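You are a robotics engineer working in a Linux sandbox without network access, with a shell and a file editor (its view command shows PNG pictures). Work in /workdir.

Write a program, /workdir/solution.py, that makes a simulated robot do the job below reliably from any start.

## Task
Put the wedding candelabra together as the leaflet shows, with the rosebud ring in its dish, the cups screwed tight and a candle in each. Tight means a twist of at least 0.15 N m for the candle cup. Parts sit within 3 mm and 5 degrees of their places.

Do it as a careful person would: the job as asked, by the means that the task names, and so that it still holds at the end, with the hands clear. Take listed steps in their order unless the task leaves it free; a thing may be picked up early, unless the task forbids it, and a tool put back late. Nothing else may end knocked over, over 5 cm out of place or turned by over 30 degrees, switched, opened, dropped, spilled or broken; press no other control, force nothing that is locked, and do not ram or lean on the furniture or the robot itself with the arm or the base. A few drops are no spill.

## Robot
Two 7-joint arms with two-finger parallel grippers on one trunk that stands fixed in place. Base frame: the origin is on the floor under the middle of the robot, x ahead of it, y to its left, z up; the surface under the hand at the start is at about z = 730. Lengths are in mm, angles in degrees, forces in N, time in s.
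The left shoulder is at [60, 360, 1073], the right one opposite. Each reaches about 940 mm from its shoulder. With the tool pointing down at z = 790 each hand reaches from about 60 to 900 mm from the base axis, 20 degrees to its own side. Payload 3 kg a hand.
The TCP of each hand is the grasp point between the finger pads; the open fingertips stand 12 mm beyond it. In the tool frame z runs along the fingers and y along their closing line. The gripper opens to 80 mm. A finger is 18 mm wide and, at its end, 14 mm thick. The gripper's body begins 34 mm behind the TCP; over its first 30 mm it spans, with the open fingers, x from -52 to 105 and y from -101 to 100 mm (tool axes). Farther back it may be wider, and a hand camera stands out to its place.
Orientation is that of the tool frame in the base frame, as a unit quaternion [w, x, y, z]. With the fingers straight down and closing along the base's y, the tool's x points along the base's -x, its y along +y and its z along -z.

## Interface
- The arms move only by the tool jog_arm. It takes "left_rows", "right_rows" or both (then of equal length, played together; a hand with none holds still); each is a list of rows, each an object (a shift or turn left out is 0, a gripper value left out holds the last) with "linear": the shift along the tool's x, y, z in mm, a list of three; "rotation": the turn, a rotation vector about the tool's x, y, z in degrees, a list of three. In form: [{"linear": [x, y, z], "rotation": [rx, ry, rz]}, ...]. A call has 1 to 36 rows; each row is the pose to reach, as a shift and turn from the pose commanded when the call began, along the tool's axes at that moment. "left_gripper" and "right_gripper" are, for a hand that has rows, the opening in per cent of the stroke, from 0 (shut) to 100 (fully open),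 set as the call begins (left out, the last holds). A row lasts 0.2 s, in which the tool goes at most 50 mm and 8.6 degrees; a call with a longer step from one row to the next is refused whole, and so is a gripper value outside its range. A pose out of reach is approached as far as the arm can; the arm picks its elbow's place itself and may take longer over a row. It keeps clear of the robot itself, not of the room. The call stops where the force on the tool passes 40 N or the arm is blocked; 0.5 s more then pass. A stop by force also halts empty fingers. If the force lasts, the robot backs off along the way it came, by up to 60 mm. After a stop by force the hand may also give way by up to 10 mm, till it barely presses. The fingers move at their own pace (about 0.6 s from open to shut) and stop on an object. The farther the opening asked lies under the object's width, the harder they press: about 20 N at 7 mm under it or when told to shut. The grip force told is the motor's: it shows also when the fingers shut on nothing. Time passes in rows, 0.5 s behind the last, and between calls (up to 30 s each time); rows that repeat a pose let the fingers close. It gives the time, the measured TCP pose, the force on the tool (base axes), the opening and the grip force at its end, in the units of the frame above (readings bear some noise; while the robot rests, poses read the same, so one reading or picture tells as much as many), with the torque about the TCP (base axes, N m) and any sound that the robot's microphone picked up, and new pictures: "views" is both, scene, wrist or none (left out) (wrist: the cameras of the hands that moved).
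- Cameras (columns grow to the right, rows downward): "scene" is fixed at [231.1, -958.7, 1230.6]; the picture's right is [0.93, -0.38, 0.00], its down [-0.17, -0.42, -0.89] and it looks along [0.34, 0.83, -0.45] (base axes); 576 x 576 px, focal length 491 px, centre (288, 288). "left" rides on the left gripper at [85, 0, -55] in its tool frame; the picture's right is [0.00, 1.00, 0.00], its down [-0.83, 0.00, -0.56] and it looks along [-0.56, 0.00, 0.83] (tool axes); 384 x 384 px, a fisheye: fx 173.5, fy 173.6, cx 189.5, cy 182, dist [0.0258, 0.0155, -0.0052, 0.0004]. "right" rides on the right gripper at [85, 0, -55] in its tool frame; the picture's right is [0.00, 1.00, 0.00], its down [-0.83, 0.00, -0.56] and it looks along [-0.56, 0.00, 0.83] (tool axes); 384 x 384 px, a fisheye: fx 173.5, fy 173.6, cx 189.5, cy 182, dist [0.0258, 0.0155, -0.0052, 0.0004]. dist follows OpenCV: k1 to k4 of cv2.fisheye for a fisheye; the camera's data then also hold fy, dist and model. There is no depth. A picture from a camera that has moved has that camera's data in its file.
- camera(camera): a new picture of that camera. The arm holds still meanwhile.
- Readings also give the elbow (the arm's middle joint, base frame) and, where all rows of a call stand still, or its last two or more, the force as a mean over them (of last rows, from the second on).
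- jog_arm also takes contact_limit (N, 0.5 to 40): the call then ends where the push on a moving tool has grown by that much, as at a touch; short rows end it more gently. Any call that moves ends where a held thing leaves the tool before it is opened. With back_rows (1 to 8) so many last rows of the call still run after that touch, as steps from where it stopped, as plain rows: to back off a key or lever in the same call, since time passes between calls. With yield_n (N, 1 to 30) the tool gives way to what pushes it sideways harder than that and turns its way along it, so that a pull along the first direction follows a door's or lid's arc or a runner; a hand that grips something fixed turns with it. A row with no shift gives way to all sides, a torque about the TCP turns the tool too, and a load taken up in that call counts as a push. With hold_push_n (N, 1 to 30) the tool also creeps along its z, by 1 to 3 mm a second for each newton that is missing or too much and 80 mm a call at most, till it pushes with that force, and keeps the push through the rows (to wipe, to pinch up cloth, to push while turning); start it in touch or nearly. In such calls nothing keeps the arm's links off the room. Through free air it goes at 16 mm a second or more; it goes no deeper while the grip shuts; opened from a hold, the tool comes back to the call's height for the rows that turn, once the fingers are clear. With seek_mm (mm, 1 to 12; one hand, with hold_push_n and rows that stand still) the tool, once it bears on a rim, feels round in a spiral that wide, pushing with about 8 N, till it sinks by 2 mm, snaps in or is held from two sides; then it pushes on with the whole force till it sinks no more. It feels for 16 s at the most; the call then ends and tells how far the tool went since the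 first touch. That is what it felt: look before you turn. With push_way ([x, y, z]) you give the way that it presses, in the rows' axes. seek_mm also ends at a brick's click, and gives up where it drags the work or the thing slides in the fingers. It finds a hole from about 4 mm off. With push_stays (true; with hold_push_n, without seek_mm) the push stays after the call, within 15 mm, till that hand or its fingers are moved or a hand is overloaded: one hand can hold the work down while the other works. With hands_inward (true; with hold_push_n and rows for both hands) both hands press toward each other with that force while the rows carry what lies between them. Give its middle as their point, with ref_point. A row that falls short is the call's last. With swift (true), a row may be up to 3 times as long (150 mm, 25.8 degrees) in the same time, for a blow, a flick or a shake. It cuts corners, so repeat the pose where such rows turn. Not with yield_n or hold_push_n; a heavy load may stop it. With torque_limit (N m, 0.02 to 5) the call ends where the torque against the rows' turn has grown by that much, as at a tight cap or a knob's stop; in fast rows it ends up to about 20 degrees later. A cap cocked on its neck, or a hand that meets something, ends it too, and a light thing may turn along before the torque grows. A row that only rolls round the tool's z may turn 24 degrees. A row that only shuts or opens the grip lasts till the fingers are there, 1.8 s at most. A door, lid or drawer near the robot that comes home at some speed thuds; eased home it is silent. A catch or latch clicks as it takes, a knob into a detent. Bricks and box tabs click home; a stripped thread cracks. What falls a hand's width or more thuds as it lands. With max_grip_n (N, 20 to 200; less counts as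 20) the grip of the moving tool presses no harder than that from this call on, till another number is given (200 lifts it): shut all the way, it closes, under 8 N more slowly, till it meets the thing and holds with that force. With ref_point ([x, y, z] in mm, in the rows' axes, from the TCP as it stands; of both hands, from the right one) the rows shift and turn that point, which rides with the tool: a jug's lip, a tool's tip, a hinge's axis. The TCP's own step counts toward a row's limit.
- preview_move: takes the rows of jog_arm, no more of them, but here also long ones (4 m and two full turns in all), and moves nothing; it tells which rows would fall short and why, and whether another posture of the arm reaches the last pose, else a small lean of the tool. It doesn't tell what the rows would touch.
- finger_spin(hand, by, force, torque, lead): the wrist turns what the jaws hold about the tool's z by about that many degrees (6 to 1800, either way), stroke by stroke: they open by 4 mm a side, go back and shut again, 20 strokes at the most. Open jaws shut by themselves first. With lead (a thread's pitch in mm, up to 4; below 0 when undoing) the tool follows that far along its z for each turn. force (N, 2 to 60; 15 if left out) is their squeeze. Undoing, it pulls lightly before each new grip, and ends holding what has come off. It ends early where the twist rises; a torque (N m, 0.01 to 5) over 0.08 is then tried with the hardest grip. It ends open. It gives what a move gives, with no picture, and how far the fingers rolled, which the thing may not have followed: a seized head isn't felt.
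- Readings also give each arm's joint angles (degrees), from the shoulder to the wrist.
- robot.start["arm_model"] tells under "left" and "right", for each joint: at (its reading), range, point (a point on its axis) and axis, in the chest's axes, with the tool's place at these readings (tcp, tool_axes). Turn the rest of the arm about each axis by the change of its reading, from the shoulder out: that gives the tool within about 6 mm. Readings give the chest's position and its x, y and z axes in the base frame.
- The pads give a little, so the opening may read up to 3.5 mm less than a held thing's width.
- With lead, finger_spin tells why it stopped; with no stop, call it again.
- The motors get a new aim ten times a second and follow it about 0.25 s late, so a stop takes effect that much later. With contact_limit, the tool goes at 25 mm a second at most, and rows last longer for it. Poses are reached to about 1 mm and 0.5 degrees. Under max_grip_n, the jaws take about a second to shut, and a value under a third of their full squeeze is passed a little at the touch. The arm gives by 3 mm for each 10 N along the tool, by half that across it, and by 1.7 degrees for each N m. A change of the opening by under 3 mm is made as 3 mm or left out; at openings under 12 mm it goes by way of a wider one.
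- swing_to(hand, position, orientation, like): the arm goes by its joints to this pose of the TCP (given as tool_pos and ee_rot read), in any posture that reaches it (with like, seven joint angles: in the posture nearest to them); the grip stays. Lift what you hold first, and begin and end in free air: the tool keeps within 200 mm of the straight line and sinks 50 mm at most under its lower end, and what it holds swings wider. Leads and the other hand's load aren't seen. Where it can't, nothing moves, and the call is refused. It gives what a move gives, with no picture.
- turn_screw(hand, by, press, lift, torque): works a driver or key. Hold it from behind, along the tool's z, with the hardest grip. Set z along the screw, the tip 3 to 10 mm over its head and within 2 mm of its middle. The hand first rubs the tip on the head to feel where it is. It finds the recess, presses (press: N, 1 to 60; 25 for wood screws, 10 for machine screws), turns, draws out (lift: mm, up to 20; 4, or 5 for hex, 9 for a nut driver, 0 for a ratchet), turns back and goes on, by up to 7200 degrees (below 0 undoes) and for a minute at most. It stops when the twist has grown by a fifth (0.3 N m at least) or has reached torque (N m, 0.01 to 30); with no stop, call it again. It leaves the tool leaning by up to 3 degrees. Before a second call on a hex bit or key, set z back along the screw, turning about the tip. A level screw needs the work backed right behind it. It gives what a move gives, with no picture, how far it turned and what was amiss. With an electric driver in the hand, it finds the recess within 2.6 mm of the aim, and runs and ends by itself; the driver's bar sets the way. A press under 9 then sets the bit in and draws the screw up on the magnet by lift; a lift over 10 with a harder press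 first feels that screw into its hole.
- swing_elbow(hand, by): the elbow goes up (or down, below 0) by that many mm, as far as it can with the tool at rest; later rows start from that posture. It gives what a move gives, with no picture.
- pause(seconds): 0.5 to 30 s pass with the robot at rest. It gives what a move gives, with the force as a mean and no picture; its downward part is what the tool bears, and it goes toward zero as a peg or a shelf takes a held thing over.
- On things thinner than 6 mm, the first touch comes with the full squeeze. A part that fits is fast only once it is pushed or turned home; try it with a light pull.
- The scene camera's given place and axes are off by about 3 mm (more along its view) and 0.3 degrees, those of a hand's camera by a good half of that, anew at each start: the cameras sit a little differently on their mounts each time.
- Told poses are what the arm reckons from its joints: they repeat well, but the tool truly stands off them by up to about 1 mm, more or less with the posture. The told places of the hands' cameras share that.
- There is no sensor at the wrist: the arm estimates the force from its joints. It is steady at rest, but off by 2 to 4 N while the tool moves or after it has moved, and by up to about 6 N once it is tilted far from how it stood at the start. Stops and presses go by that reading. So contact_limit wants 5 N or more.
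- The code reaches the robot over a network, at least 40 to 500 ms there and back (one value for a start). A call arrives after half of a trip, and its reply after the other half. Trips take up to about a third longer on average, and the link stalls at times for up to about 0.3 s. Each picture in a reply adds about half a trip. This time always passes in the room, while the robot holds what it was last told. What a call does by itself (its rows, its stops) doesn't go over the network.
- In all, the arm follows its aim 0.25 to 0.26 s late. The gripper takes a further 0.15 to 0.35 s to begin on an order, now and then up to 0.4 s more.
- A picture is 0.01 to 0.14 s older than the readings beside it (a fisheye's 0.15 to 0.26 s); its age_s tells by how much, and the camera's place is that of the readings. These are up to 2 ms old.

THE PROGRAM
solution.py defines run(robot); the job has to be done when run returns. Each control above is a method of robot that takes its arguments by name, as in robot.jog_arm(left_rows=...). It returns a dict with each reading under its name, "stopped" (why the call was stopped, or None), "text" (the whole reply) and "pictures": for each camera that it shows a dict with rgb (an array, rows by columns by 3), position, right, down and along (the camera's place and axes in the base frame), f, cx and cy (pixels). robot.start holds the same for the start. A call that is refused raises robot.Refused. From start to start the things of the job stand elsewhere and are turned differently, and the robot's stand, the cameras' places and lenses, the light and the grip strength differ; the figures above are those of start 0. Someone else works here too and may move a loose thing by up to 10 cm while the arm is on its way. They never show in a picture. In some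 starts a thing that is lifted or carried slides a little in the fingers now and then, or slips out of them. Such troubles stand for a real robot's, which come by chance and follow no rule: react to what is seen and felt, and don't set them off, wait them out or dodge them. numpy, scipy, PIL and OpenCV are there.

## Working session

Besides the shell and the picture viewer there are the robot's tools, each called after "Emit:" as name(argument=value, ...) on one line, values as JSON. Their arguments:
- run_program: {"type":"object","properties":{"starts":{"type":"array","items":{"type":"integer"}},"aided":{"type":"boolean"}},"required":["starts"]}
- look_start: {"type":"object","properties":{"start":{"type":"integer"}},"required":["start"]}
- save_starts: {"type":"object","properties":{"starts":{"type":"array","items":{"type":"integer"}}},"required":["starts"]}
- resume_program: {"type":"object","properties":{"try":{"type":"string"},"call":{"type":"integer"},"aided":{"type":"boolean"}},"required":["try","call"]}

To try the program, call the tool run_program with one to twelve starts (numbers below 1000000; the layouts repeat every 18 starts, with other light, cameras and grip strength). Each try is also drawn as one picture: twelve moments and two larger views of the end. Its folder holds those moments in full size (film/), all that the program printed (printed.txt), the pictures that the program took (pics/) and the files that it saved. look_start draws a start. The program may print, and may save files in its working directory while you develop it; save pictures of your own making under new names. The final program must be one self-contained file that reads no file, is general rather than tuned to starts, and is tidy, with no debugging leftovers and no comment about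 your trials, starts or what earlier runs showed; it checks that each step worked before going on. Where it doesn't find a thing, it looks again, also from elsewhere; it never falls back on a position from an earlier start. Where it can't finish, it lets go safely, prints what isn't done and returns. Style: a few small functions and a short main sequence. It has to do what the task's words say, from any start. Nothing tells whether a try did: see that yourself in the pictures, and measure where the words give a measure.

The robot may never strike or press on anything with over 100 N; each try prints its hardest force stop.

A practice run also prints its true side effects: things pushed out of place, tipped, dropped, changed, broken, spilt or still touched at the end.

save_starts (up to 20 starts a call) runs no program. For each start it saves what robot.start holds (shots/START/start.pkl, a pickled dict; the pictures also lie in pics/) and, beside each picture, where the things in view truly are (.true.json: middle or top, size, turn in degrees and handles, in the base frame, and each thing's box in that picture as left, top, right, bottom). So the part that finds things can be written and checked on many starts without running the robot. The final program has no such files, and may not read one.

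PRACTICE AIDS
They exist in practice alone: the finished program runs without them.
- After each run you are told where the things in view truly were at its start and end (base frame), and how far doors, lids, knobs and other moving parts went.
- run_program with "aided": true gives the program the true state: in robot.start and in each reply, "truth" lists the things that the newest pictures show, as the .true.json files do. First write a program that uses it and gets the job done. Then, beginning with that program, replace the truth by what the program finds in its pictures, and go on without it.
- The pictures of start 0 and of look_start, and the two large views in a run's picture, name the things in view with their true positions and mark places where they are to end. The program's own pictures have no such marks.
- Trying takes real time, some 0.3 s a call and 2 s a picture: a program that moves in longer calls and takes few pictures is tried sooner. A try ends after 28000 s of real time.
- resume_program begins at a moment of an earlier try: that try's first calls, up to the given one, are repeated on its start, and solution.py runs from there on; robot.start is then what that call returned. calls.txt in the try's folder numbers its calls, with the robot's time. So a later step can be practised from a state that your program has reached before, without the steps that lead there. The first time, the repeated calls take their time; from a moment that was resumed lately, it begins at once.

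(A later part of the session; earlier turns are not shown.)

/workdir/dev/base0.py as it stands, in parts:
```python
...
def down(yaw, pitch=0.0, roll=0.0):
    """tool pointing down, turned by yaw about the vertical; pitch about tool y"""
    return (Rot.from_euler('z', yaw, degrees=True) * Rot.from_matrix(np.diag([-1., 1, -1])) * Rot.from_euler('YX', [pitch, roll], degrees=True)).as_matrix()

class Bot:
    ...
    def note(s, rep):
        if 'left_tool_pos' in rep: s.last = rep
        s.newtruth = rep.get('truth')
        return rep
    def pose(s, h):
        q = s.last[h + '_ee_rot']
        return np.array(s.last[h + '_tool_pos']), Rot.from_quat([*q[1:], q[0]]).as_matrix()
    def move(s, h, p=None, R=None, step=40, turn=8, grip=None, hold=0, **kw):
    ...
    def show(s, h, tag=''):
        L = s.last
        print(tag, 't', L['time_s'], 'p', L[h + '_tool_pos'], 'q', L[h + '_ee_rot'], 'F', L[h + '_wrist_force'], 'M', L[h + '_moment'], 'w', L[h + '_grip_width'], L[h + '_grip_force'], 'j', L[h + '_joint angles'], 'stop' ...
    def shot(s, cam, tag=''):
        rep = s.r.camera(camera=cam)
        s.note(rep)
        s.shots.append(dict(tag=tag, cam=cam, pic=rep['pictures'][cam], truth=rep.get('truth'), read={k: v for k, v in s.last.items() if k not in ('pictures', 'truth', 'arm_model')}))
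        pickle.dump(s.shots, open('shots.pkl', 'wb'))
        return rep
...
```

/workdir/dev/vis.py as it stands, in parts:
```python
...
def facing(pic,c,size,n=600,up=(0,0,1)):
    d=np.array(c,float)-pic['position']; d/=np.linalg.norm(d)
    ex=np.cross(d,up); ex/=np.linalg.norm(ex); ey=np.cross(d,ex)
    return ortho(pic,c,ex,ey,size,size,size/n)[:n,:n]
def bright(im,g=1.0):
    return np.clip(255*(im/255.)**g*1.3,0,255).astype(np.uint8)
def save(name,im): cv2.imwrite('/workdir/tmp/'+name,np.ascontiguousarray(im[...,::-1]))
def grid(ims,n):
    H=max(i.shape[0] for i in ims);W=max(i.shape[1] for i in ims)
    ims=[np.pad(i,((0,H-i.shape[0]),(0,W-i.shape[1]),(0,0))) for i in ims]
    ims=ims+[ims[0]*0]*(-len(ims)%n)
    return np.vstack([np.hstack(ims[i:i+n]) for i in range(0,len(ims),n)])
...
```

View /workdir/tmp/a.png

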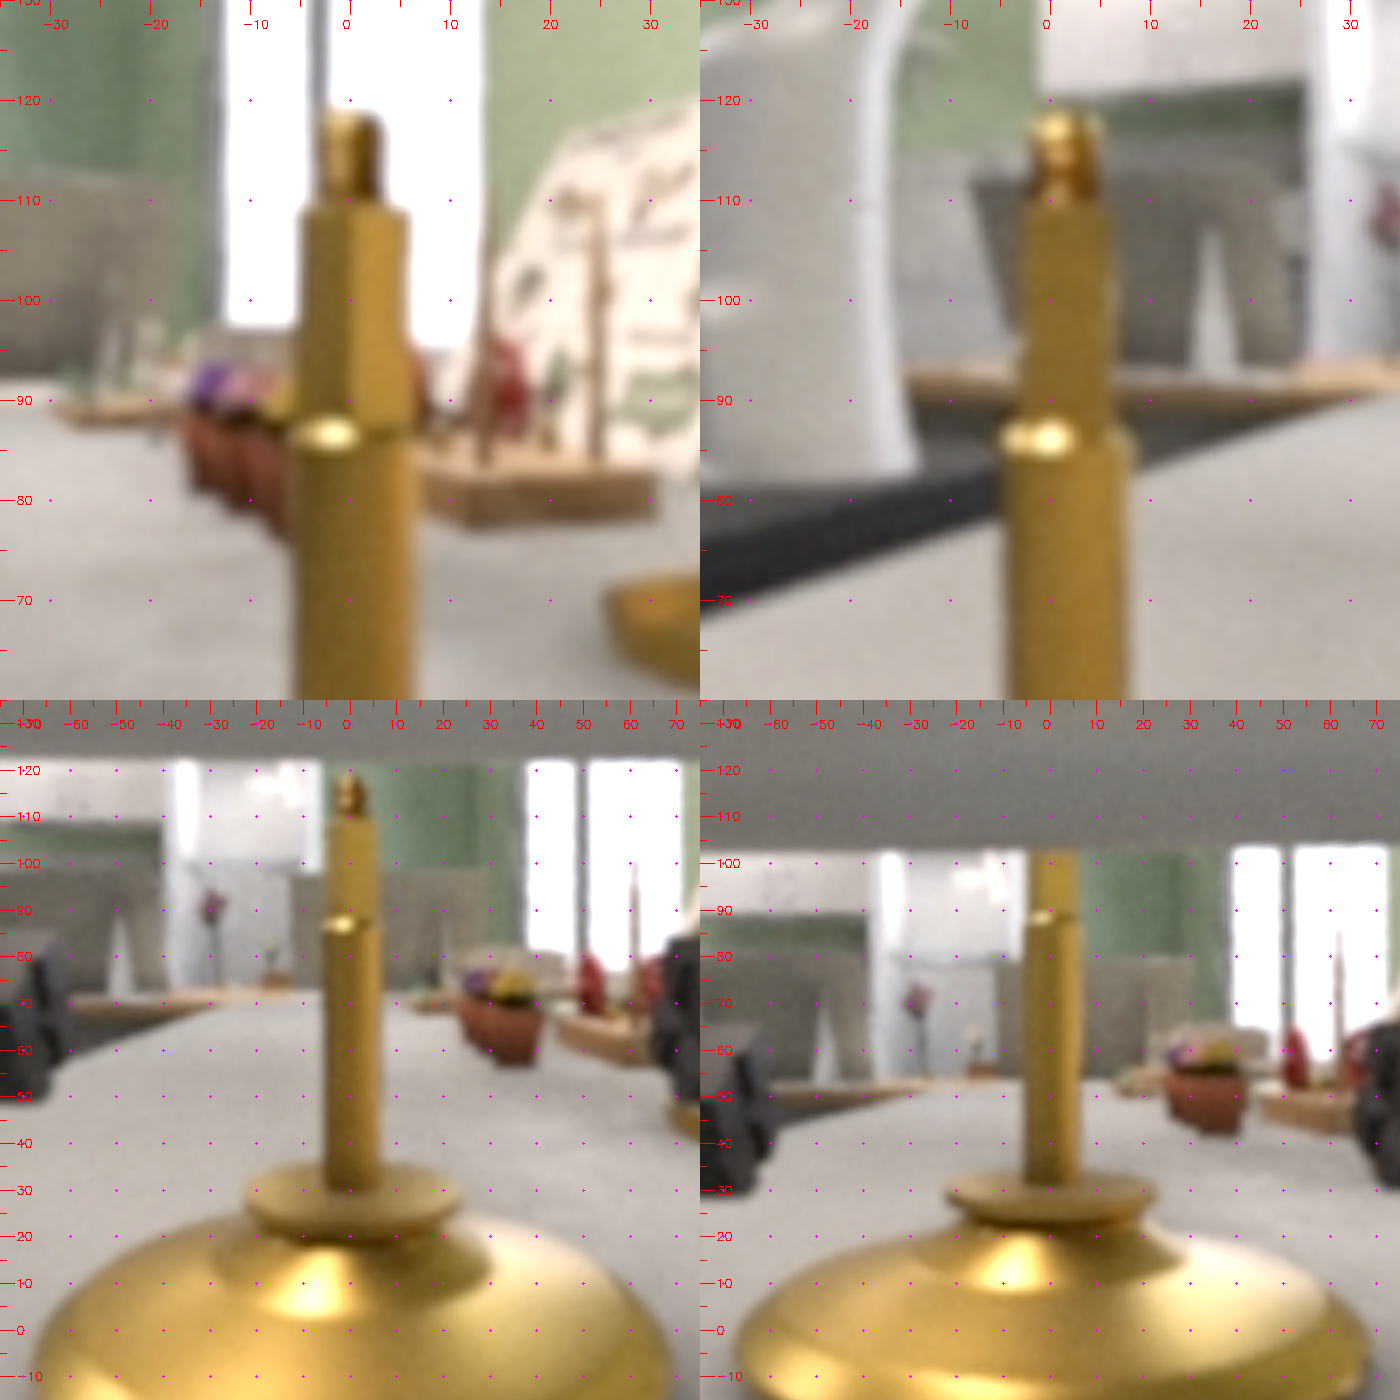

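View /workdir/tmp/b.png

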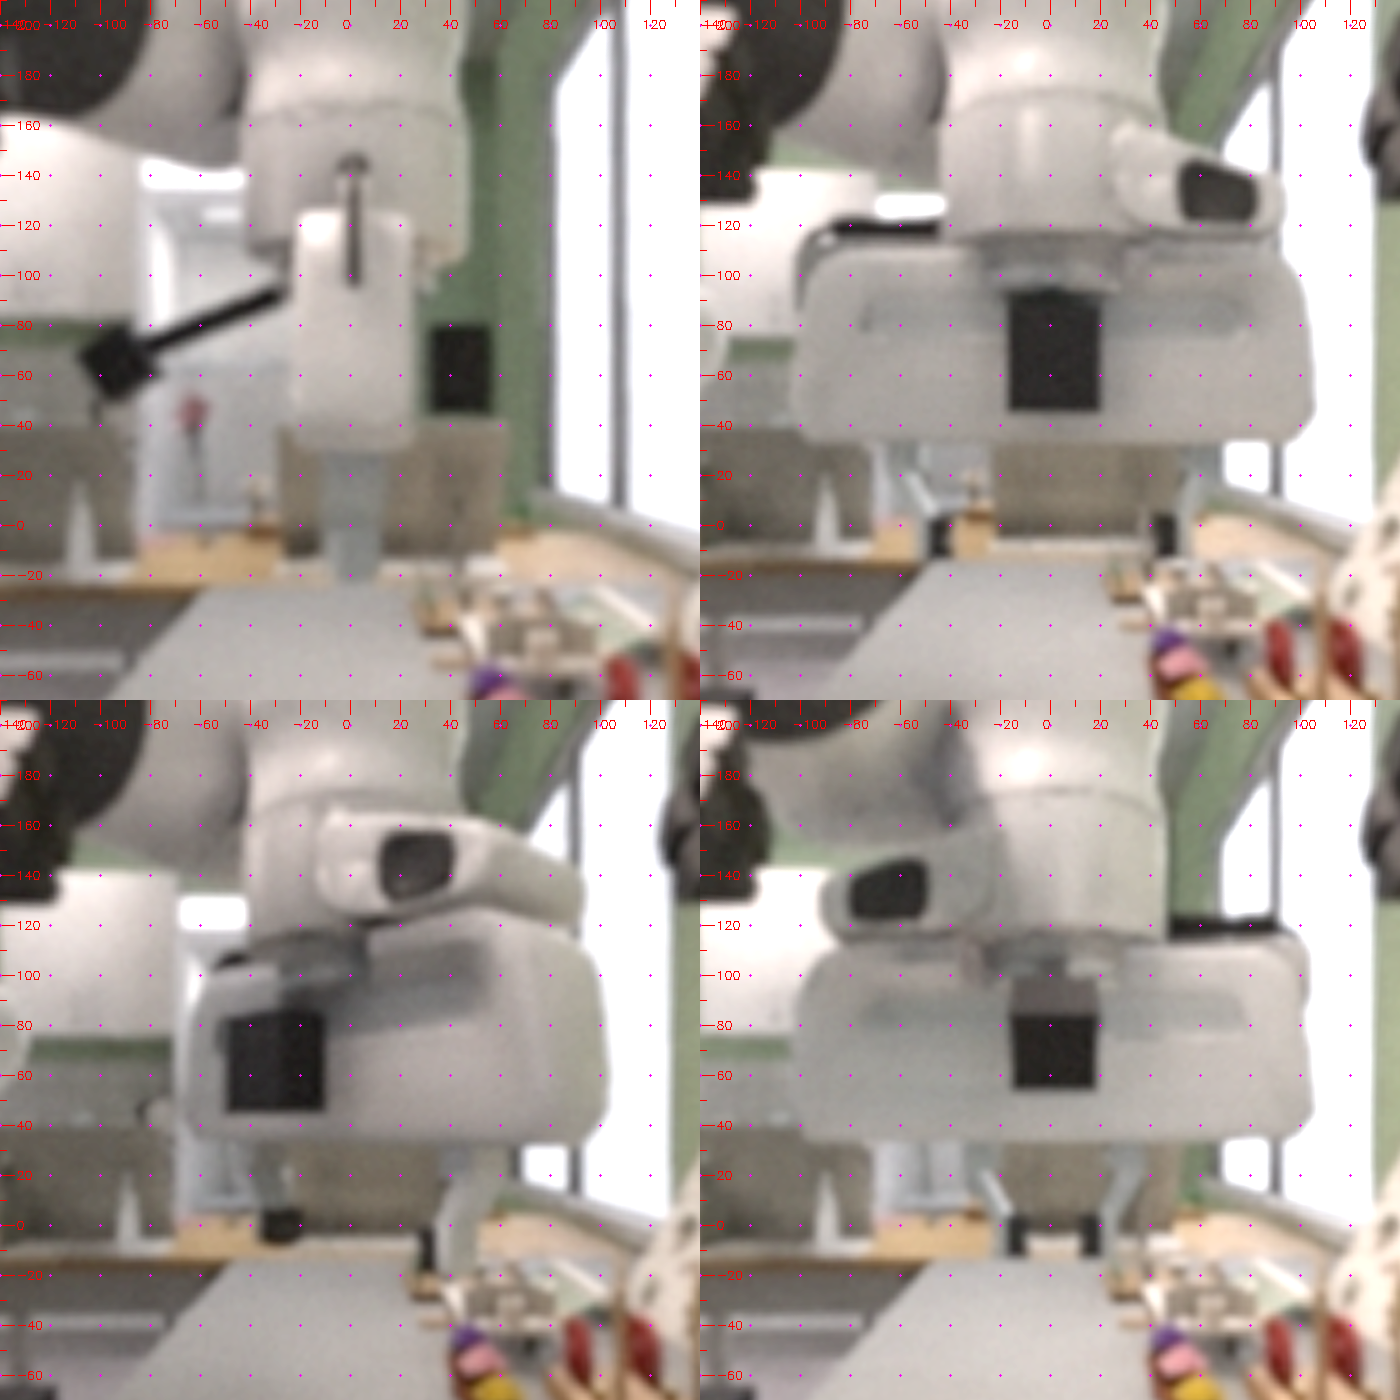

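```bash
cd /workdir; cat >> dev/base0.py <<'E'
    def grip(s, h, w, n=4, **kw):
        rep = s.note(s.r.jog_arm(**{h + '_rows': [dict(linear=[0, 0, 0])] * n, h + '_gripper': w / 0.8}, **kw)); return rep
    def go(s, h, p=None, R=None, **kw):
        s.move(h, p, R, **kw)
    def rel(s, h, d, **kw):
        return s.move(h, s.pose(h)[0] + np.array(d), None, **kw)
    def tell(s, *names):
        rep = s.shot('scene', 'tell')
        for t in rep['truth']:
            if any(n in t['name'] for n in names): print('   TRUE', {k: v for k, v in t.items() if k != 'size'})
E
cat > dev/e3.py <<'E'
def run(robot):
    b = Bot(robot); h = 'left'
    b.move('right', [400, -500, 1000], down(0))
    b.move(h, [436, -96, 900], down(-65), grip=30)
    b.move(h, [436, -96, 830], down(-65), hold=2); b.show(h)
    for yaw in (-65, -55, -45, -20, -75, -110, -155):
        b.move(h, [436, -96, 830], down(yaw), hold=1)
        b.grip(h, 0, max_grip_n=20); b.show(h, f'yaw {yaw}')
        b.tell('foot')
        b.grip(h, 25)
    b.move(h, [436, -96, 830], down(-65), hold=1)
    b.grip(h, 0, max_grip_n=200); b.show(h, 'hard')
    b.note(robot.pause(seconds=1)); b.show(h, 'pause')
    b.rel(h, [0, 0, 30], step=10); b.show(h, 'lift')
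    b.note(robot.pause(seconds=1)); b.show(h, 'pause')
    b.tell('foot')
    b.move(h, [380, 0, 860], down(0), step=20); b.show(h)
    b.tell('foot')
    b.move(h, [380, 0, 820], down(0), step=5, contact_limit=6); b.show(h); print(b.last['text'])
    b.grip(h, 30)
    b.rel(h, [0, 0, 100]); b.tell('foot')
E
cat dev/base0.py dev/e3.py > solution.py
```

```text
(no output)
```

Emit:
run_program(starts=[0], aided=true)

```text
start 0: the program ran to its end; ended at 61 s after 43 calls; force stops 0; side effects: none; picture: runs/004_start0/film.png
truly, at the start (base frame, mm): candelabra foot middle [436.0, -96.0, 789.0], turned -65.0 degrees; flower dish middle [634.0, 91.0, 738.0], turned -15.0 degrees; rosebud ring middle [740.0, -102.0, 742.0], turned 15.0 degrees; column sleeve middle [793.0, 179.0, 757.0], turned 163.0 degrees; candelabra arm bar middle [632.0, -409.0, 745.0], turned -4.0 degrees; drip pan middle [598.0, -222.0, 736.0], turned 60.0 degrees; taper candle middle [704.0, -204.0, 793.0], turned -94.0 degrees; drip pan middle [930.0, -388.0, 736.0], turned 155.0 degrees; taper candle middle [699.0, -269.0, 793.0], turned -94.0 degrees; drip pan middle [561.0, -512.0, 736.0], turned 44.0 degrees; taper candle middle [695.0, -334.0, 793.0], turned -94.0 degrees; candle cup middle [436.0, -304.0, 744.0], turned 159.0 degrees; candle cup middle [657.0, -488.0, 744.0], turned 37.0 degrees; candle cup middle [577.0, -32.0, 744.0], turned -108.0 degrees; leaflet middle [911.0, -103.0, 863.0], turned -89.0 degrees; candle rack middle [699.0, -269.0, 747.0], turned -94.0 degrees
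truly, at the end (base frame, mm): candelabra foot middle [379.0, 1.0, 789.0], turned 0.0 degrees; flower dish middle [634.0, 91.0, 738.0], turned -15.0 degrees; rosebud ring middle [740.0, -102.0, 742.0], turned 15.0 degrees; column sleeve middle [793.0, 179.0, 757.0], turned 163.0 degrees; candelabra arm bar middle [632.0, -409.0, 745.0], turned -4.0 degrees; drip pan middle [598.0, -222.0, 736.0], turned 60.0 degrees; taper candle middle [704.0, -204.0, 793.0], turned -94.0 degrees; drip pan middle [930.0, -388.0, 736.0], turned 155.0 degrees; taper candle middle [699.0, -269.0, 793.0], turned -94.0 degrees; drip pan middle [561.0, -512.0, 736.0], turned 44.0 degrees; taper candle middle [695.0, -334.0, 793.0], turned -94.0 degrees; candle cup middle [436.0, -304.0, 744.0], turned 159.0 degrees; candle cup middle [657.0, -488.0, 744.0], turned 37.0 degrees; candle cup middle [577.0, -32.0, 744.0], turned -108.0 degrees; tealight holder middle [420.0, -750.0, 741.0], turned -90.0 degrees; yellow potted plant middle [560.0, 324.0, 766.0], turned -90.0 degrees
.0]}
hard t 47.6 p [435.9, -97.0, 828.5] q [-0.002, 0.539, 0.842, -0.002] F [-0.8, -2.0, 2.1] M [0.22, 0.23, 0.14] w 12.7 20.2 j [38.7, 29.3, 11.7, 117.7, -9.8, 34.0, -8.2] stop None
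pause t 49.1 p [435.9, -97.0, 828.5] q [-0.002, 0.539, 0.842, -0.002] F [-1.2, -2.3, 1.9] M [0.26, 0.13, 0.18] w 12.7 19.9 j [38.7, 29.3, 11.7, 117.7, -9.8, 34.0, -8.2] stop None
lift t 51.1 p [436.3, -97.1, 859.5] q [-0.001, 0.539, 0.842, -0.001] F [0.0, -1.1, -13.3] M [0.18, -0.03, -0.05] w 8.9 20.2 j [37.9, 25.6, 12.7, 118.1, -8.6, 37.3, -8.9] stop None
pause t 52.7 p [436.3, -97.1, 859.4] q [-0.001, 0.539, 0.842, -0.001] F [0.0, -1.2, -13.4] M [0.2, -0.03, -0.05] w 8.9 20.0 j [37.9, 25.6, 12.7, 118.1, -8.7, 37.3, -8.9] stop None
   TRUE {'name': 'candelabra foot', 'centre': [436.0, -95.0, 817.0], 'yaw': -65.0, 'tilt': 0, 'foot_top_z': [757.0, 878.0]}
 t 56.1 p [379.9, -0.5, 859.1] q [0.0, -0.003, 1.0, 0.002] F [1.0, -0.9, -14.0] M [0.21, -0.06, 0.03] w 8.9 20.1 j [44.8, 11.1, 3.4, 141.0, -1.7, 28.0, 50.1] stop None
   TRUE {'name': 'candelabra foot', 'centre': [379.0, 0.0, 817.0], 'yaw': 0.0, 'tilt': 1, 'foot_top_z': [757.0, 878.0]}
 t 58.3 p [380.1, 0.6, 832.0] q [0.001, 0.001, 1.0, 0.001] F [1.2, 0.0, -12.5] M [0.02, 0.09, 0.07] w 8.9 19.3 j [44.8, 15.2, 3.3, 140.9, -2.5, 24.1, 50.1] stop stopped in row 7 (left hand): the force on the tool changed by as much as was asked; the commanded pose now lies on the row's line, as far along as the tool got
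time_s: 58.3
left_tool_pos: [380.1, 0.6, 832.0]
left_ee_rot: [0.001, 0.001, 1.0, 0.001]
left_wrist_force: [1.2, 0.0, -12.5]
left_moment: [0.02, 0.09, 0.07]
left_grip_width: 8.9
left_grip_force: 19.3
left_joint angles: [44.8, 15.2, 3.3, 140.9, -2.5, 24.1, 50.1]
left_elbow: [171.8, 242.0, 1355.9]
right_tool_pos: [399.8, -500.1, 1000.0]
right_ee_rot: [0.0, -0.002, 1.0, 0.0]
right_wrist_force: [0.3, 1.4, -0.1]
right_moment: [-0.16, 0.04, 0.09]
right_grip_width: 80.0
right_grip_force: 0.0
right_joint angles: [-13.6, -26.7, -9.1, 156.7, -5.3, 49.8, -18.5]
right_elbow: [-11.1, -355.8, 1392.0]
left joints allow a turn about the tool's z of: [300.0, -110.0]
chest position: [0.2, 0.1, 1072.9]
chest axes: [[1.0, 0.0, -0.0001], [0.0, 1.0, 0.0], [0.0001, 0.0, 1.0]]
stopped in row 7 (left hand): the force on the tool changed by as much as was asked; the commanded pose now lies on the row's line, as far along as the tool got
   TRUE {'name': 'candelabra foot', 'centre': [379.0, 1.0, 789.0], 'yaw': 0.0, 'tilt': 0, 'foot_top_z': [730.0, 849.0]}
```

```bash
cd /workdir; cat $(ls -d runs/* | tail -1)/printed.txt | head -40
```

```text
 t 5.1 p [435.7, -96.0, 829.6] q [-0.001, 0.534, 0.845, 0.002] F [1.4, 0.3, 1.0] M [0.06, 0.13, 0.0] w 29.4 0.1 j [40.9, 28.8, 9.5, 118.1, -8.7, 33.9, -8.1] stop None
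yaw -65 t 7.9 p [435.0, -96.1, 831.1] q [0.001, 0.538, 0.843, -0.001] F [-1.4, 0.0, 5.3] M [0.32, 0.16, 0.05] w 8.9 20.2 j [40.5, 28.5, 9.9, 118.4, -8.4, 33.5, -8.9] stop None
   TRUE {'name': 'candelabra foot', 'centre': [436.0, -96.0, 789.0], 'yaw': -65.0, 'tilt': 0, 'foot_top_z': [730.0, 849.0]}
yaw -55 t 13.2 p [436.4, -96.8, 829.0] q [0.001, 0.463, 0.886, 0.0] F [0.2, -2.5, 1.0] M [-0.09, -0.01, 0.02] w 12.7 19.9 j [42.4, 28.8, 8.0, 118.0, -7.1, 33.5, 0.1] stop None
   TRUE {'name': 'candelabra foot', 'centre': [436.0, -96.0, 789.0], 'yaw': -65.0, 'tilt': 0, 'foot_top_z': [730.0, 849.0]}
yaw -45 t 18.1 p [436.2, -96.2, 830.3] q [0.001, 0.383, 0.924, 0.0] F [-0.2, -2.5, 1.9] M [0.04, 0.22, -0.2] w 11.6 19.6 j [44.2, 28.5, 6.2, 118.2, -5.4, 33.5, 9.1] stop None
   TRUE {'name': 'candelabra foot', 'centre': [436.0, -96.0, 789.0], 'yaw': -65.0, 'tilt': 0, 'foot_top_z': [730.0, 849.0]}
yaw -20 t 23.5 p [435.5, -95.9, 830.3] q [0.0, 0.173, 0.985, 0.0] F [0.3, -1.9, 2.5] M [0.01, 0.18, 0.1] w 12.7 20.3 j [48.8, 28.3, 1.7, 118.3, -1.5, 33.5, 31.7] stop None
   TRUE {'name': 'candelabra foot', 'centre': [436.0, -96.0, 789.0], 'yaw': -65.0, 'tilt': 0, 'foot_top_z': [730.0, 849.0]}
yaw -75 t 29.4 p [435.9, -96.9, 830.6] q [-0.001, 0.61, 0.793, 0.001] F [-1.6, -1.0, 4.1] M [0.25, 0.04, 0.07] w 10.3 19.7 j [38.0, 29.1, 12.4, 117.8, -10.7, 34.3, -17.3] stop None
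   TRUE {'name': 'candelabra foot', 'centre': [436.0, -96.0, 789.0], 'yaw': -66.0, 'tilt': 0, 'foot_top_z': [730.0, 849.0]}
yaw -110 t 34.5 p [435.6, -96.0, 830.2] q [0.0, 0.818, 0.575, 0.001] F [-0.4, -0.5, 0.6] M [0.27, 0.27, -0.09] w 12.7 19.8 j [31.3, 30.0, 19.0, 117.8, -16.7, 34.7, -48.0] stop None
   TRUE {'name': 'candelabra foot', 'centre': [436.0, -96.0, 789.0], 'yaw': -66.0, 'tilt': 0, 'foot_top_z': [730.0, 849.0]}
yaw -155 t 40.2 p [435.8, -95.0, 831.1] q [0.0, 0.976, 0.216, -0.001] F [-0.7, 2.9, 4.3] M [0.13, -0.16, 0.03] w 8.9 20.2 j [22.5, 31.8, 27.8, 117.5, -24.4, 36.3, -88.4] stop None
   TRUE {'name': 'candelabra foot', 'centre': [436.0, -95.0, 789.0], 'yaw': -65.0, 'tilt': 0, 'foot_top_z': [730.0, 849.0]}
hard t 47.6 p [435.9, -97.0, 828.5] q [-0.002, 0.539, 0.842, -0.002] F [-0.8, -2.0, 2.1] M [0.22, 0.23, 0.14] w 12.7 20.2 j [38.7, 29.3, 11.7, 117.7, -9.8, 34.0, -8.2] stop None
pause t 49.1 p [435.9, -97.0, 828.5] q [-0.002, 0.539, 0.842, -0.002] F [-1.2, -2.3, 1.9] M [0.26, 0.13, 0.18] w 12.7 19.9 j [38.7, 29.3, 11.7, 117.7, -9.8, 34.0, -8.2] stop None
lift t 51.1 p [436.3, -97.1, 859.5] q [-0.001, 0.539, 0.842, -0.001] F [0.0, -1.1, -13.3] M [0.18, -0.03, -0.05] w 8.9 20.2 j [37.9, 25.6, 12.7, 118.1, -8.6, 37.3, -8.9] stop None
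pause t 52.7 p [436.3, -97.1, 859.4] q [-0.001, 0.539, 0.842, -0.001] F [0.0, -1.2, -13.4] M [0.2, -0.03, -0.05] w 8.9 20.0 j [37.9, 25.6, 12.7, 118.1, -8.7, 37.3, -8.9] stop None
   TRUE {'name': 'candelabra foot', 'centre': [436.0, -95.0, 817.0], 'yaw': -65.0, 'tilt': 0, 'foot_top_z': [757.0, 878.0]}
 t 56.1 p [379.9, -0.5, 859.1] q [0.0, -0.003, 1.0, 0.002] F [1.0, -0.9, -14.0] M [0.21, -0.06, 0.03] w 8.9 20.1 j [44.8, 11.1, 3.4, 141.0, -1.7, 28.0, 50.1] stop None
   TRUE {'name': 'candelabra foot', 'centre': [379.0, 0.0, 817.0], 'yaw': 0.0, 'tilt': 1, 'foot_top_z': [757.0, 878.0]}
 t 58.3 p [380.1, 0.6, 832.0] q [0.001, 0.001, 1.0, 0.001] F [1.2, 0.0, -12.5] M [0.02, 0.09, 0.07] w 8.9 19.3 j [44.8, 15.2, 3.3, 140.9, -2.5, 24.1, 50.1] stop stopped in row 7 (left hand): the force on the tool changed by as much as was asked; the commanded pose now lies on the row's line, as far along as the tool got
time_s: 58.3
left_tool_pos: [380.1, 0.6, 832.0]
left_ee_rot: [0.001, 0.001, 1.0, 0.001]
left_wrist_force: [1.2, 0.0, -12.5]
left_moment: [0.02, 0.09, 0.07]
left_grip_width: 8.9
left_grip_force: 19.3
left_joint angles: [44.8, 15.2, 3.3, 140.9, -2.5, 24.1, 50.1]
left_elbow: [171.8, 242.0, 1355.9]
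right_tool_pos: [399.8, -500.1, 1000.0]
right_ee_rot: [0.0, -0.002, 1.0, 0.0]
right_wrist_force: [0.3, 1.4, -0.1]
right_moment: [-0.16, 0.04, 0.09]
right_grip_width: 80.0
right_grip_force: 0.0
right_joint angles: [-13.6, -26.7, -9.1, 156.7, -5.3, 49.8, -18.5]
right_elbow: [-11.1, -355.8, 1392.0]
```

```bash
cd /workdir; cat > dev/base1.py <<'E'
import numpy as np, pickle, time, cv2
from scipy.spatial.transform import Rotation as Rot
np.set_printoptions(precision=2, suppress=True, linewidth=200)
def down(yaw, pitch=0.0, roll=0.0):
    return (Rot.from_euler('z', yaw, degrees=True) * Rot.from_matrix(np.diag([-1., 1, -1])) * Rot.from_euler('YX', [pitch, roll], degrees=True)).as_matrix()
def rv(R): return Rot.from_matrix(R).as_rotvec(degrees=True)
def vr(w): return Rot.from_rotvec(w, degrees=True).as_matrix()
def dirv(a): return np.array([np.cos(np.radians(a)), np.sin(np.radians(a)), 0])
Z = np.array([0, 0, 1.])
class Bot:
    def __init__(s, robot):
        s.r = robot; s.last = robot.start; s.shots = []
        if 'left_tool_pos' not in s.last: s.last = robot.pause(seconds=0.5)
        s.cmd = {h: s.pose(h) for h in ('left', 'right')}
    def note(s, rep):
        if 'left_tool_pos' in rep: s.last = rep
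        return rep
    def sync(s, h): s.cmd[h] = s.pose(h)
    def pose(s, h):
        q = s.last[h + '_ee_rot']
        return np.array(s.last[h + '_tool_pos']), Rot.from_quat([*q[1:], q[0]]).as_matrix()
    def move(s, h, p=None, R=None, step=40, turn=8, grip=None, hold=0, **kw):
        p0, R0 = s.cmd[h]
        p = p0 if p is None else np.array(p, float); R = R0 if R is None else R
        d = R0.T @ (p - p0); w = rv(R0.T @ R)
        n = max(1, int(np.ceil(max(np.linalg.norm(d) / step, np.linalg.norm(w) / turn))))
        m = min(n, 36 - hold)
        rows = [dict(linear=list(d * k / n), rotation=list(w * k / n)) for k in range(1, m + 1)]
        rows += [rows[-1]] * hold
        a = {h + '_rows': rows}
        if grip is not None: a[h + '_gripper'] = grip / 0.8
        rep = s.note(s.r.jog_arm(**a, **kw))
        s.cmd[h] = (p0 + R0 @ d * m / n, R0 @ vr(w * m / n))
        if rep['stopped'] or 'hold_push_n' in kw or np.linalg.norm(s.cmd[h][0] - s.pose(h)[0]) > 8: s.sync(h)
        if m < n and not rep['stopped']: return s.move(h, p, R, step, turn, None, hold, **kw)
        return rep
    def fine(s, h, p, R, n=3, tol=0.25, verbose=False, **kw):
        s.move(h, p, R, **kw)
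        for i in range(n + 1):
            q, Q = s.pose(h); e = np.array(p) - q; w = rv(R @ Q.T)
            if verbose: print('   err', e, w)
            if i == n or (np.linalg.norm(e[:2]) < tol and abs(e[2]) < .6 and np.linalg.norm(w) < .4): break
            s.move(h, s.cmd[h][0] + e, vr(w) @ s.cmd[h][1])
    def show(s, h, tag=''):
        L = s.last
        print(tag, 't', L['time_s'], 'p', L[h + '_tool_pos'], 'F', L[h + '_wrist_force'], 'M', L[h + '_moment'], 'w', L[h + '_grip_width'], L[h + '_grip_force'], 'j', np.round(L[h + '_joint angles']).astype(int), (L['stopped'] or '')[:70])
        extra = [l for l in L['text'].split('\n') if not l.startswith(('left', 'right', 'chest', 'time_s', 'stopped in row'))]
        if extra: print('      ', extra)
    def shot(s, cam, tag=''):
        rep = s.r.camera(camera=cam)
        s.shots.append(dict(tag=tag, cam=cam, pic=rep['pictures'][cam], truth=rep.get('truth'), read={k: v for k, v in s.last.items() if k not in ('pictures', 'truth', 'arm_model')}))
        pickle.dump(s.shots, open('shots.pkl', 'wb'))
        return rep
    def grip(s, h, w, n=1, **kw):
        return s.note(s.r.jog_arm(**{h + '_rows': [dict(linear=[0, 0, 0])] * n, h + '_gripper': w / 0.8}, **kw))
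    def rel(s, h, d, **kw):
        return s.move(h, s.cmd[h][0] + np.array(d), None, **kw)
    def tell(s, *names, cam='scene', tag='tell'):
        rep = s.shot(cam, tag); out = []
        for t in rep['truth']:
            if any(n in t['name'] for n in names): print('   TRUE', t['name'], t['centre'], 'yaw', t['yaw'], 'tilt', t['tilt'], t['foot_top_z']); out.append(t)
        return out
E
cat > dev/e4.py <<'E'
def run(robot):
    b = Bot(robot); h = 'left'
    F = np.array([379., 1, 730])
    b.move(h, [500, 50, 950], down(0))
    # dish: wall grip, pitched
    D = np.array([634., 91, 730]); yaw = 0; R = down(yaw, 42); off = dirv(yaw + 90) * 52.3
    b.fine(h, D + off + 60 * Z, R, verbose=True, grip=20); b.shot(h, 'dish above')
    b.fine(h, D + off + 18.5 * Z, R, verbose=True, step=10); b.show(h)
    b.grip(h, 0); b.show(h, 'gripped')
    b.rel(h, [0, 0, 150], step=20); b.show(h, 'lifted'); b.tell('dish'); b.shot(h, 'dish held')
    b.fine(h, F + off + (18.5 + 125) * Z, R, verbose=True); b.show(h); b.tell('dish'); b.shot(h, 'dish over')
    b.rel(h, [0, 0, -30], step=3, contact_limit=6); b.show(h); b.tell('dish')
    b.move(h, np.r_[b.cmd[h][0][:2], 730 + 18.5 + 27], step=5, contact_limit=6); b.show(h); b.tell('dish', 'foot'); b.shot(h, 'dish on')
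    b.grip(h, 14); b.tell('dish', 'foot')
    b.rel(h, [0, 0, 130], step=20); b.show(h); b.tell('dish', 'foot')
E
cat dev/base1.py dev/e4.py > solution.py; tail -3 runs/004_start0/calls.txt
```

```text
41 60.1 s jog_arm
42 61.3 s jog_arm
43 61.4 s camera
```

Emit:
resume_program(try="004_start0", call=42, aided=true)

```text
start 0: the program ran to its end; ended at 90 s after 29 calls; force stops 0; side effects: none; picture: runs/005_start0/film.png
truly, at the start (base frame, mm): candelabra foot middle [436.0, -96.0, 789.0], turned -65.0 degrees; flower dish middle [634.0, 91.0, 738.0], turned -15.0 degrees; rosebud ring middle [740.0, -102.0, 742.0], turned 15.0 degrees; column sleeve middle [793.0, 179.0, 757.0], turned 163.0 degrees; candelabra arm bar middle [632.0, -409.0, 745.0], turned -4.0 degrees; drip pan middle [598.0, -222.0, 736.0], turned 60.0 degrees; taper candle middle [704.0, -204.0, 793.0], turned -94.0 degrees; drip pan middle [930.0, -388.0, 736.0], turned 155.0 degrees; taper candle middle [699.0, -269.0, 793.0], turned -94.0 degrees; drip pan middle [561.0, -512.0, 736.0], turned 44.0 degrees; taper candle middle [695.0, -334.0, 793.0], turned -94.0 degrees; candle cup middle [436.0, -304.0, 744.0], turned 159.0 degrees; candle cup middle [657.0, -488.0, 744.0], turned 37.0 degrees; candle cup middle [577.0, -32.0, 744.0], turned -108.0 degrees; leaflet middle [911.0, -103.0, 863.0], turned -89.0 degrees; candle rack middle [699.0, -269.0, 747.0], turned -94.0 degrees
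truly, at the end (base frame, mm): candelabra foot middle [379.0, 0.0, 789.0], turned -1.0 degrees; flower dish middle [395.0, -77.0, 747.0], turned 46.0 degrees; rosebud ring middle [740.0, -102.0, 742.0], turned 15.0 degrees; column sleeve middle [793.0, 179.0, 757.0], turned 163.0 degrees; candelabra arm bar middle [632.0, -409.0, 745.0], turned -4.0 degrees; drip pan middle [598.0, -222.0, 736.0], turned 60.0 degrees; taper candle middle [704.0, -204.0, 793.0], turned -94.0 degrees; drip pan middle [930.0, -388.0, 736.0], turned 155.0 degrees; taper candle middle [699.0, -269.0, 793.0], turned -94.0 degrees; drip pan middle [561.0, -512.0, 736.0], turned 44.0 degrees; taper candle middle [695.0, -334.0, 793.0], turned -94.0 degrees; candle cup middle [436.0, -304.0, 744.0], turned 159.0 degrees; candle cup middle [657.0, -488.0, 744.0], turned 37.0 degrees; candle cup middle [577.0, -32.0, 744.0], turned -108.0 degrees; yellow potted plant middle [560.0, 324.0, 766.0], turned -90.0 degrees; tealight holder middle [420.0, -750.0, 741.0], turned -90.0 degrees
   err [ 0.8 -0.1 -1. ] [ 0.24 -0.31 -0.34]
   err [-0.1 -0.1  0.8] [-0.07  0.31  0.15]
   err [-0.1  0.   0.6] [-0.21 -0.09  0.08]
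   err [ 0.  -0.1 -0.3] [ 0.25 -0.31  0.02]
   err [ 0.4 -0.2  0.2] [ 0.25 -0.31  0.02]
   err [-0.5  0.2  0.3] [-0.06  0.31 -0.47]
   err [ 0.6 -0.2  0.4] [-0.21 -0.2   0.08]
   err [-0.4  0.5 -0.5] [0.19 0.06 0.17]
 t 71.0 p [634.4, 142.8, 749.0] F [1.8, 1.8, -1.6] M [0.03, 0.34, 0.05] w 19.9 0.0 j [17 66 -1 61 12 94 13] 
gripped t 72.2 p [634.4, 143.0, 749.2] F [2.1, 1.3, -1.2] M [-0.08, 0.32, 0.08] w 4.9 19.8 j [17 66 -1 61 12 94 13] 
lifted t 74.6 p [634.3, 143.0, 898.8] F [0.9, 1.2, -3.2] M [-0.02, 0.22, -0.15] w 4.2 19.7 j [ 17  51   0  66  12 104  15] 
   TRUE flower dish [632.0, 95.0, 878.0] yaw -17.0 tilt 12 [858.0, 898.0]
   err [ 0.4  0.7 -0.1] [ 0.28  0.06 -0.23]
   err [-0.2 -0.3  0.1] [ 0.28 -0.09 -0.23]
   err [ 0.1  0.7 -0.1] [-0.24  0.06  0.34]
   err [-0.4 -0.4  0. ] [-0.19  0.06 -0.17]
 t 79.4 p [379.4, 53.7, 873.5] F [1.5, 0.3, -1.6] M [-0.06, 0.21, -0.13] w 0.0 16.1 j [ 30  20   5 123  22  74  22] 
   TRUE flower dish [395.0, -77.0, 747.0] yaw 46.0 tilt 11 [725.0, 769.0]
 t 82.2 p [379.2, 53.8, 843.6] F [0.3, 0.6, -1.0] M [0.05, 0.11, 0.06] w 0.0 15.7 j [ 30  24   6 123  22  70  21] 
   TRUE flower dish [395.0, -77.0, 747.0] yaw 46.0 tilt 11 [725.0, 769.0]
 t 85.7 p [378.7, 53.8, 775.3] F [0.3, 1.6, -1.6] M [-0.07, 0.15, -0.02] w 0.0 15.4 j [ 30  33   6 121  22  64  19] 
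   TRUE candelabra foot [379.0, 0.0, 789.0] yaw -1.0 tilt 0 [730.0, 849.0]
   TRUE flower dish [395.0, -77.0, 747.0] yaw 46.0 tilt 11 [725.0, 769.0]
   TRUE candelabra foot [379.0, 0.0, 789.0] yaw -1.0 tilt 0 [730.0, 849.0]
   TRUE flower dish [395.0, -77.0, 747.0] yaw 46.0 tilt 11 [725.0, 769.0]
 t 89.4 p [379.4, 54.1, 905.0] F [2.9, -0.1, -3.2] M [-0.01, 0.45, -0.23] w 14.1 0.0 j [ 28  17   6 123  21  77  24] 
   TRUE candelabra foot [379.0, 0.0, 789.0] yaw -1.0 tilt 0 [730.0, 849.0]
   TRUE flower dish [395.0, -77.0, 747.0] yaw 46.0 tilt 11 [725.0, 769.0]
```

```bash
cd /workdir; python3 - <<'E'
import sys; sys.path.insert(0,'dev')
from vis import *
S=pickle.load(open('runs/005_start0/shots.pkl','rb'))
print([s['tag'] for s in S])
up=lambda im:cv2.resize(im,None,fx=2,fy=2,interpolation=cv2.INTER_CUBIC)
save('a.png',grid([bright(up(S[0]['pic']['rgb'])),bright(up(S[2]['pic']['rgb'])),bright(facing(S[1]['pic'],[632,120,880],200,768))],3))
E
```

```text
['dish above', 'tell', 'dish held', 'tell', 'dish over', 'tell', 'tell', 'dish on', 'tell', 'tell']
```

View /workdir/tmp/a.png

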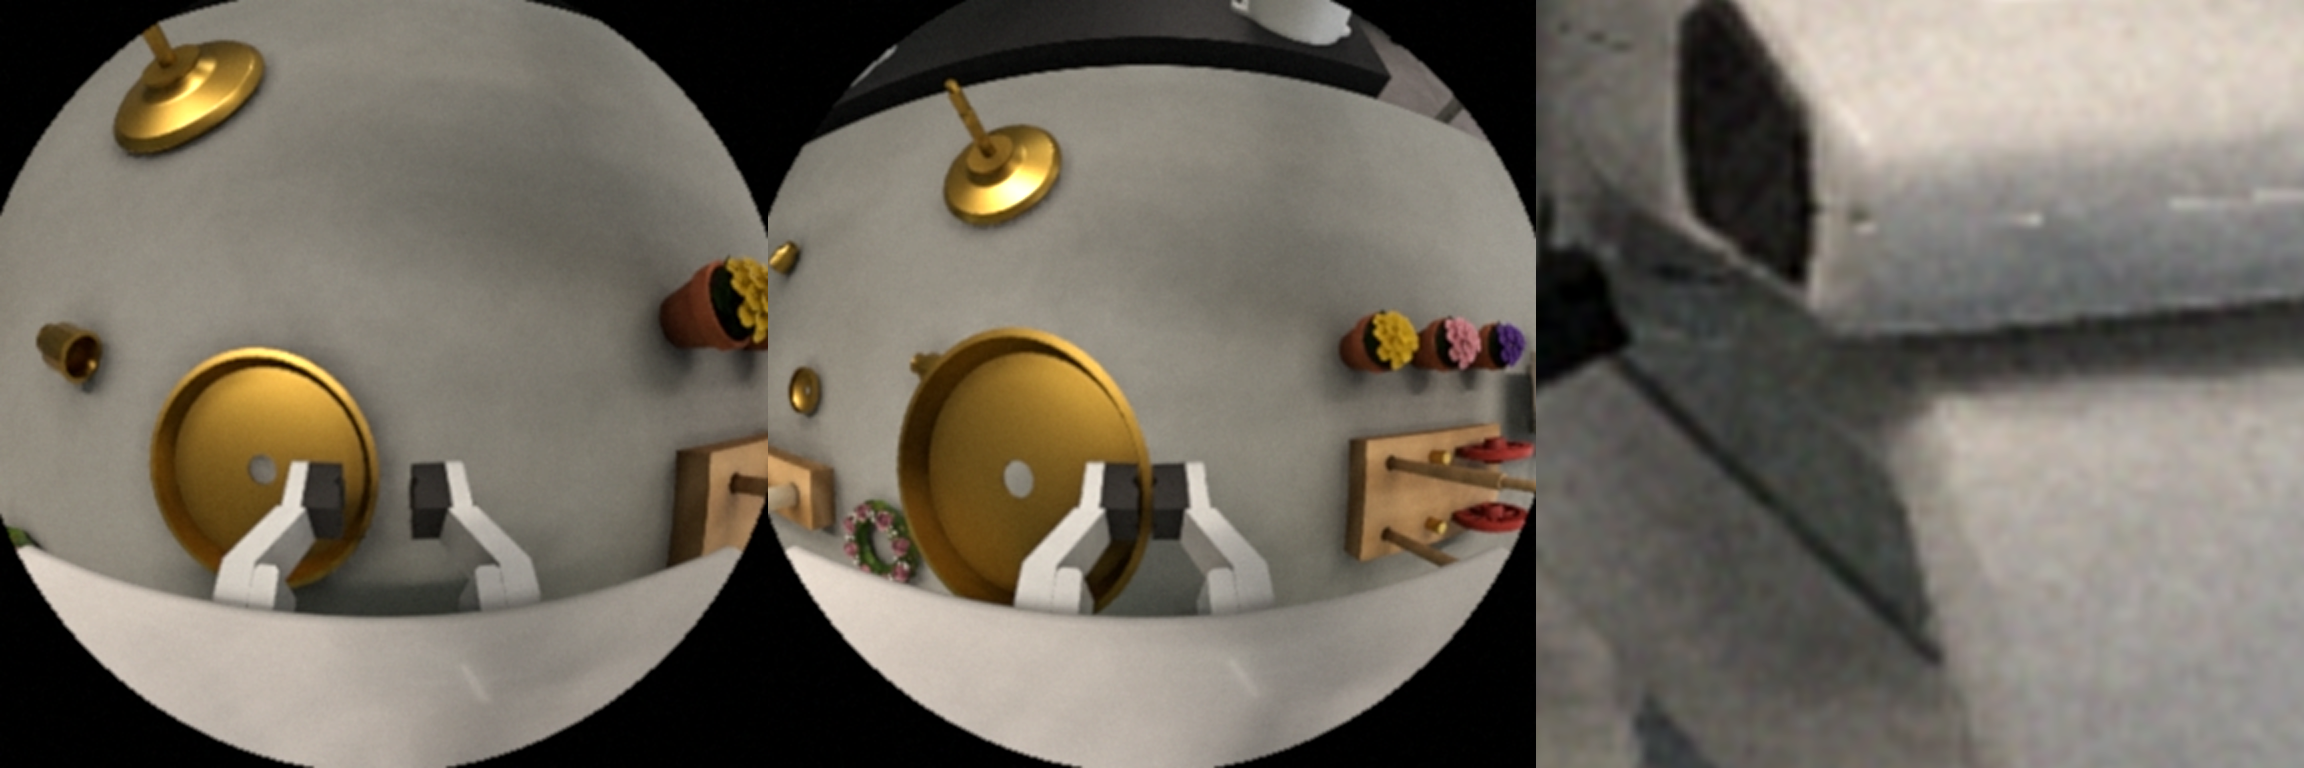

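```bash
cd /workdir; cat > dev/e5.py <<'E'
def run(robot):
    b = Bot(robot); h = 'left'
    b.move(h, [600, 90, 850], down(0))
    def trial(name, R, off, z, w0, w1, **kw):
        print('=====', name)
        D = np.array(b.tell('dish', cam=h)[0]['centre']); D[2] = 730
        b.move(h, D + off + 60 * Z, R, grip=w0)
        b.fine(h, D + off + z * Z, R, n=1, step=10); b.show(h)
        b.grip(h, w1, n=3, **kw); b.show(h, 'gripped'); b.tell('dish', cam=h)
        b.rel(h, [0, 0, 40], step=10); b.show(h, 'lifted'); b.tell('dish', cam=h, tag=name)
        b.rel(h, [-60, 0, 0], step=20);  b.rel(h, [60, 0, 0], step=20); b.note(robot.pause(seconds=5)); b.show(h, 'moved'); b.tell('dish', cam=h)
        b.rel(h, [0, 0, -39], step=5); b.grip(h, w0, n=2); b.rel(h, [0, 0, 80])
    trial('wall straight', down(0), dirv(90) * 51, 16, 20, 0)
    trial('wall straight 60', down(0), dirv(90) * 51, 16, 20, 0, max_grip_n=60)
    trial('wall rolled', down(0, 0, 14), dirv(90) * 52, 18, 20, 0, max_grip_n=200)
    trial('inner', down(0), dirv(90) * 0, 16, 50, 80)
    trial('inner pitched', down(0, 42), dirv(90) * 0, 19, 50, 80)
E
cat dev/base1.py dev/e5.py > solution.py;  python3 -c "
import sys; sys.path.insert(0,'dev')
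from base1 import *
print(down(0,0,14))"
```

```text
[[-1.    0.    0.  ]
 [ 0.    0.97 -0.24]
 [-0.   -0.24 -0.97]]
```

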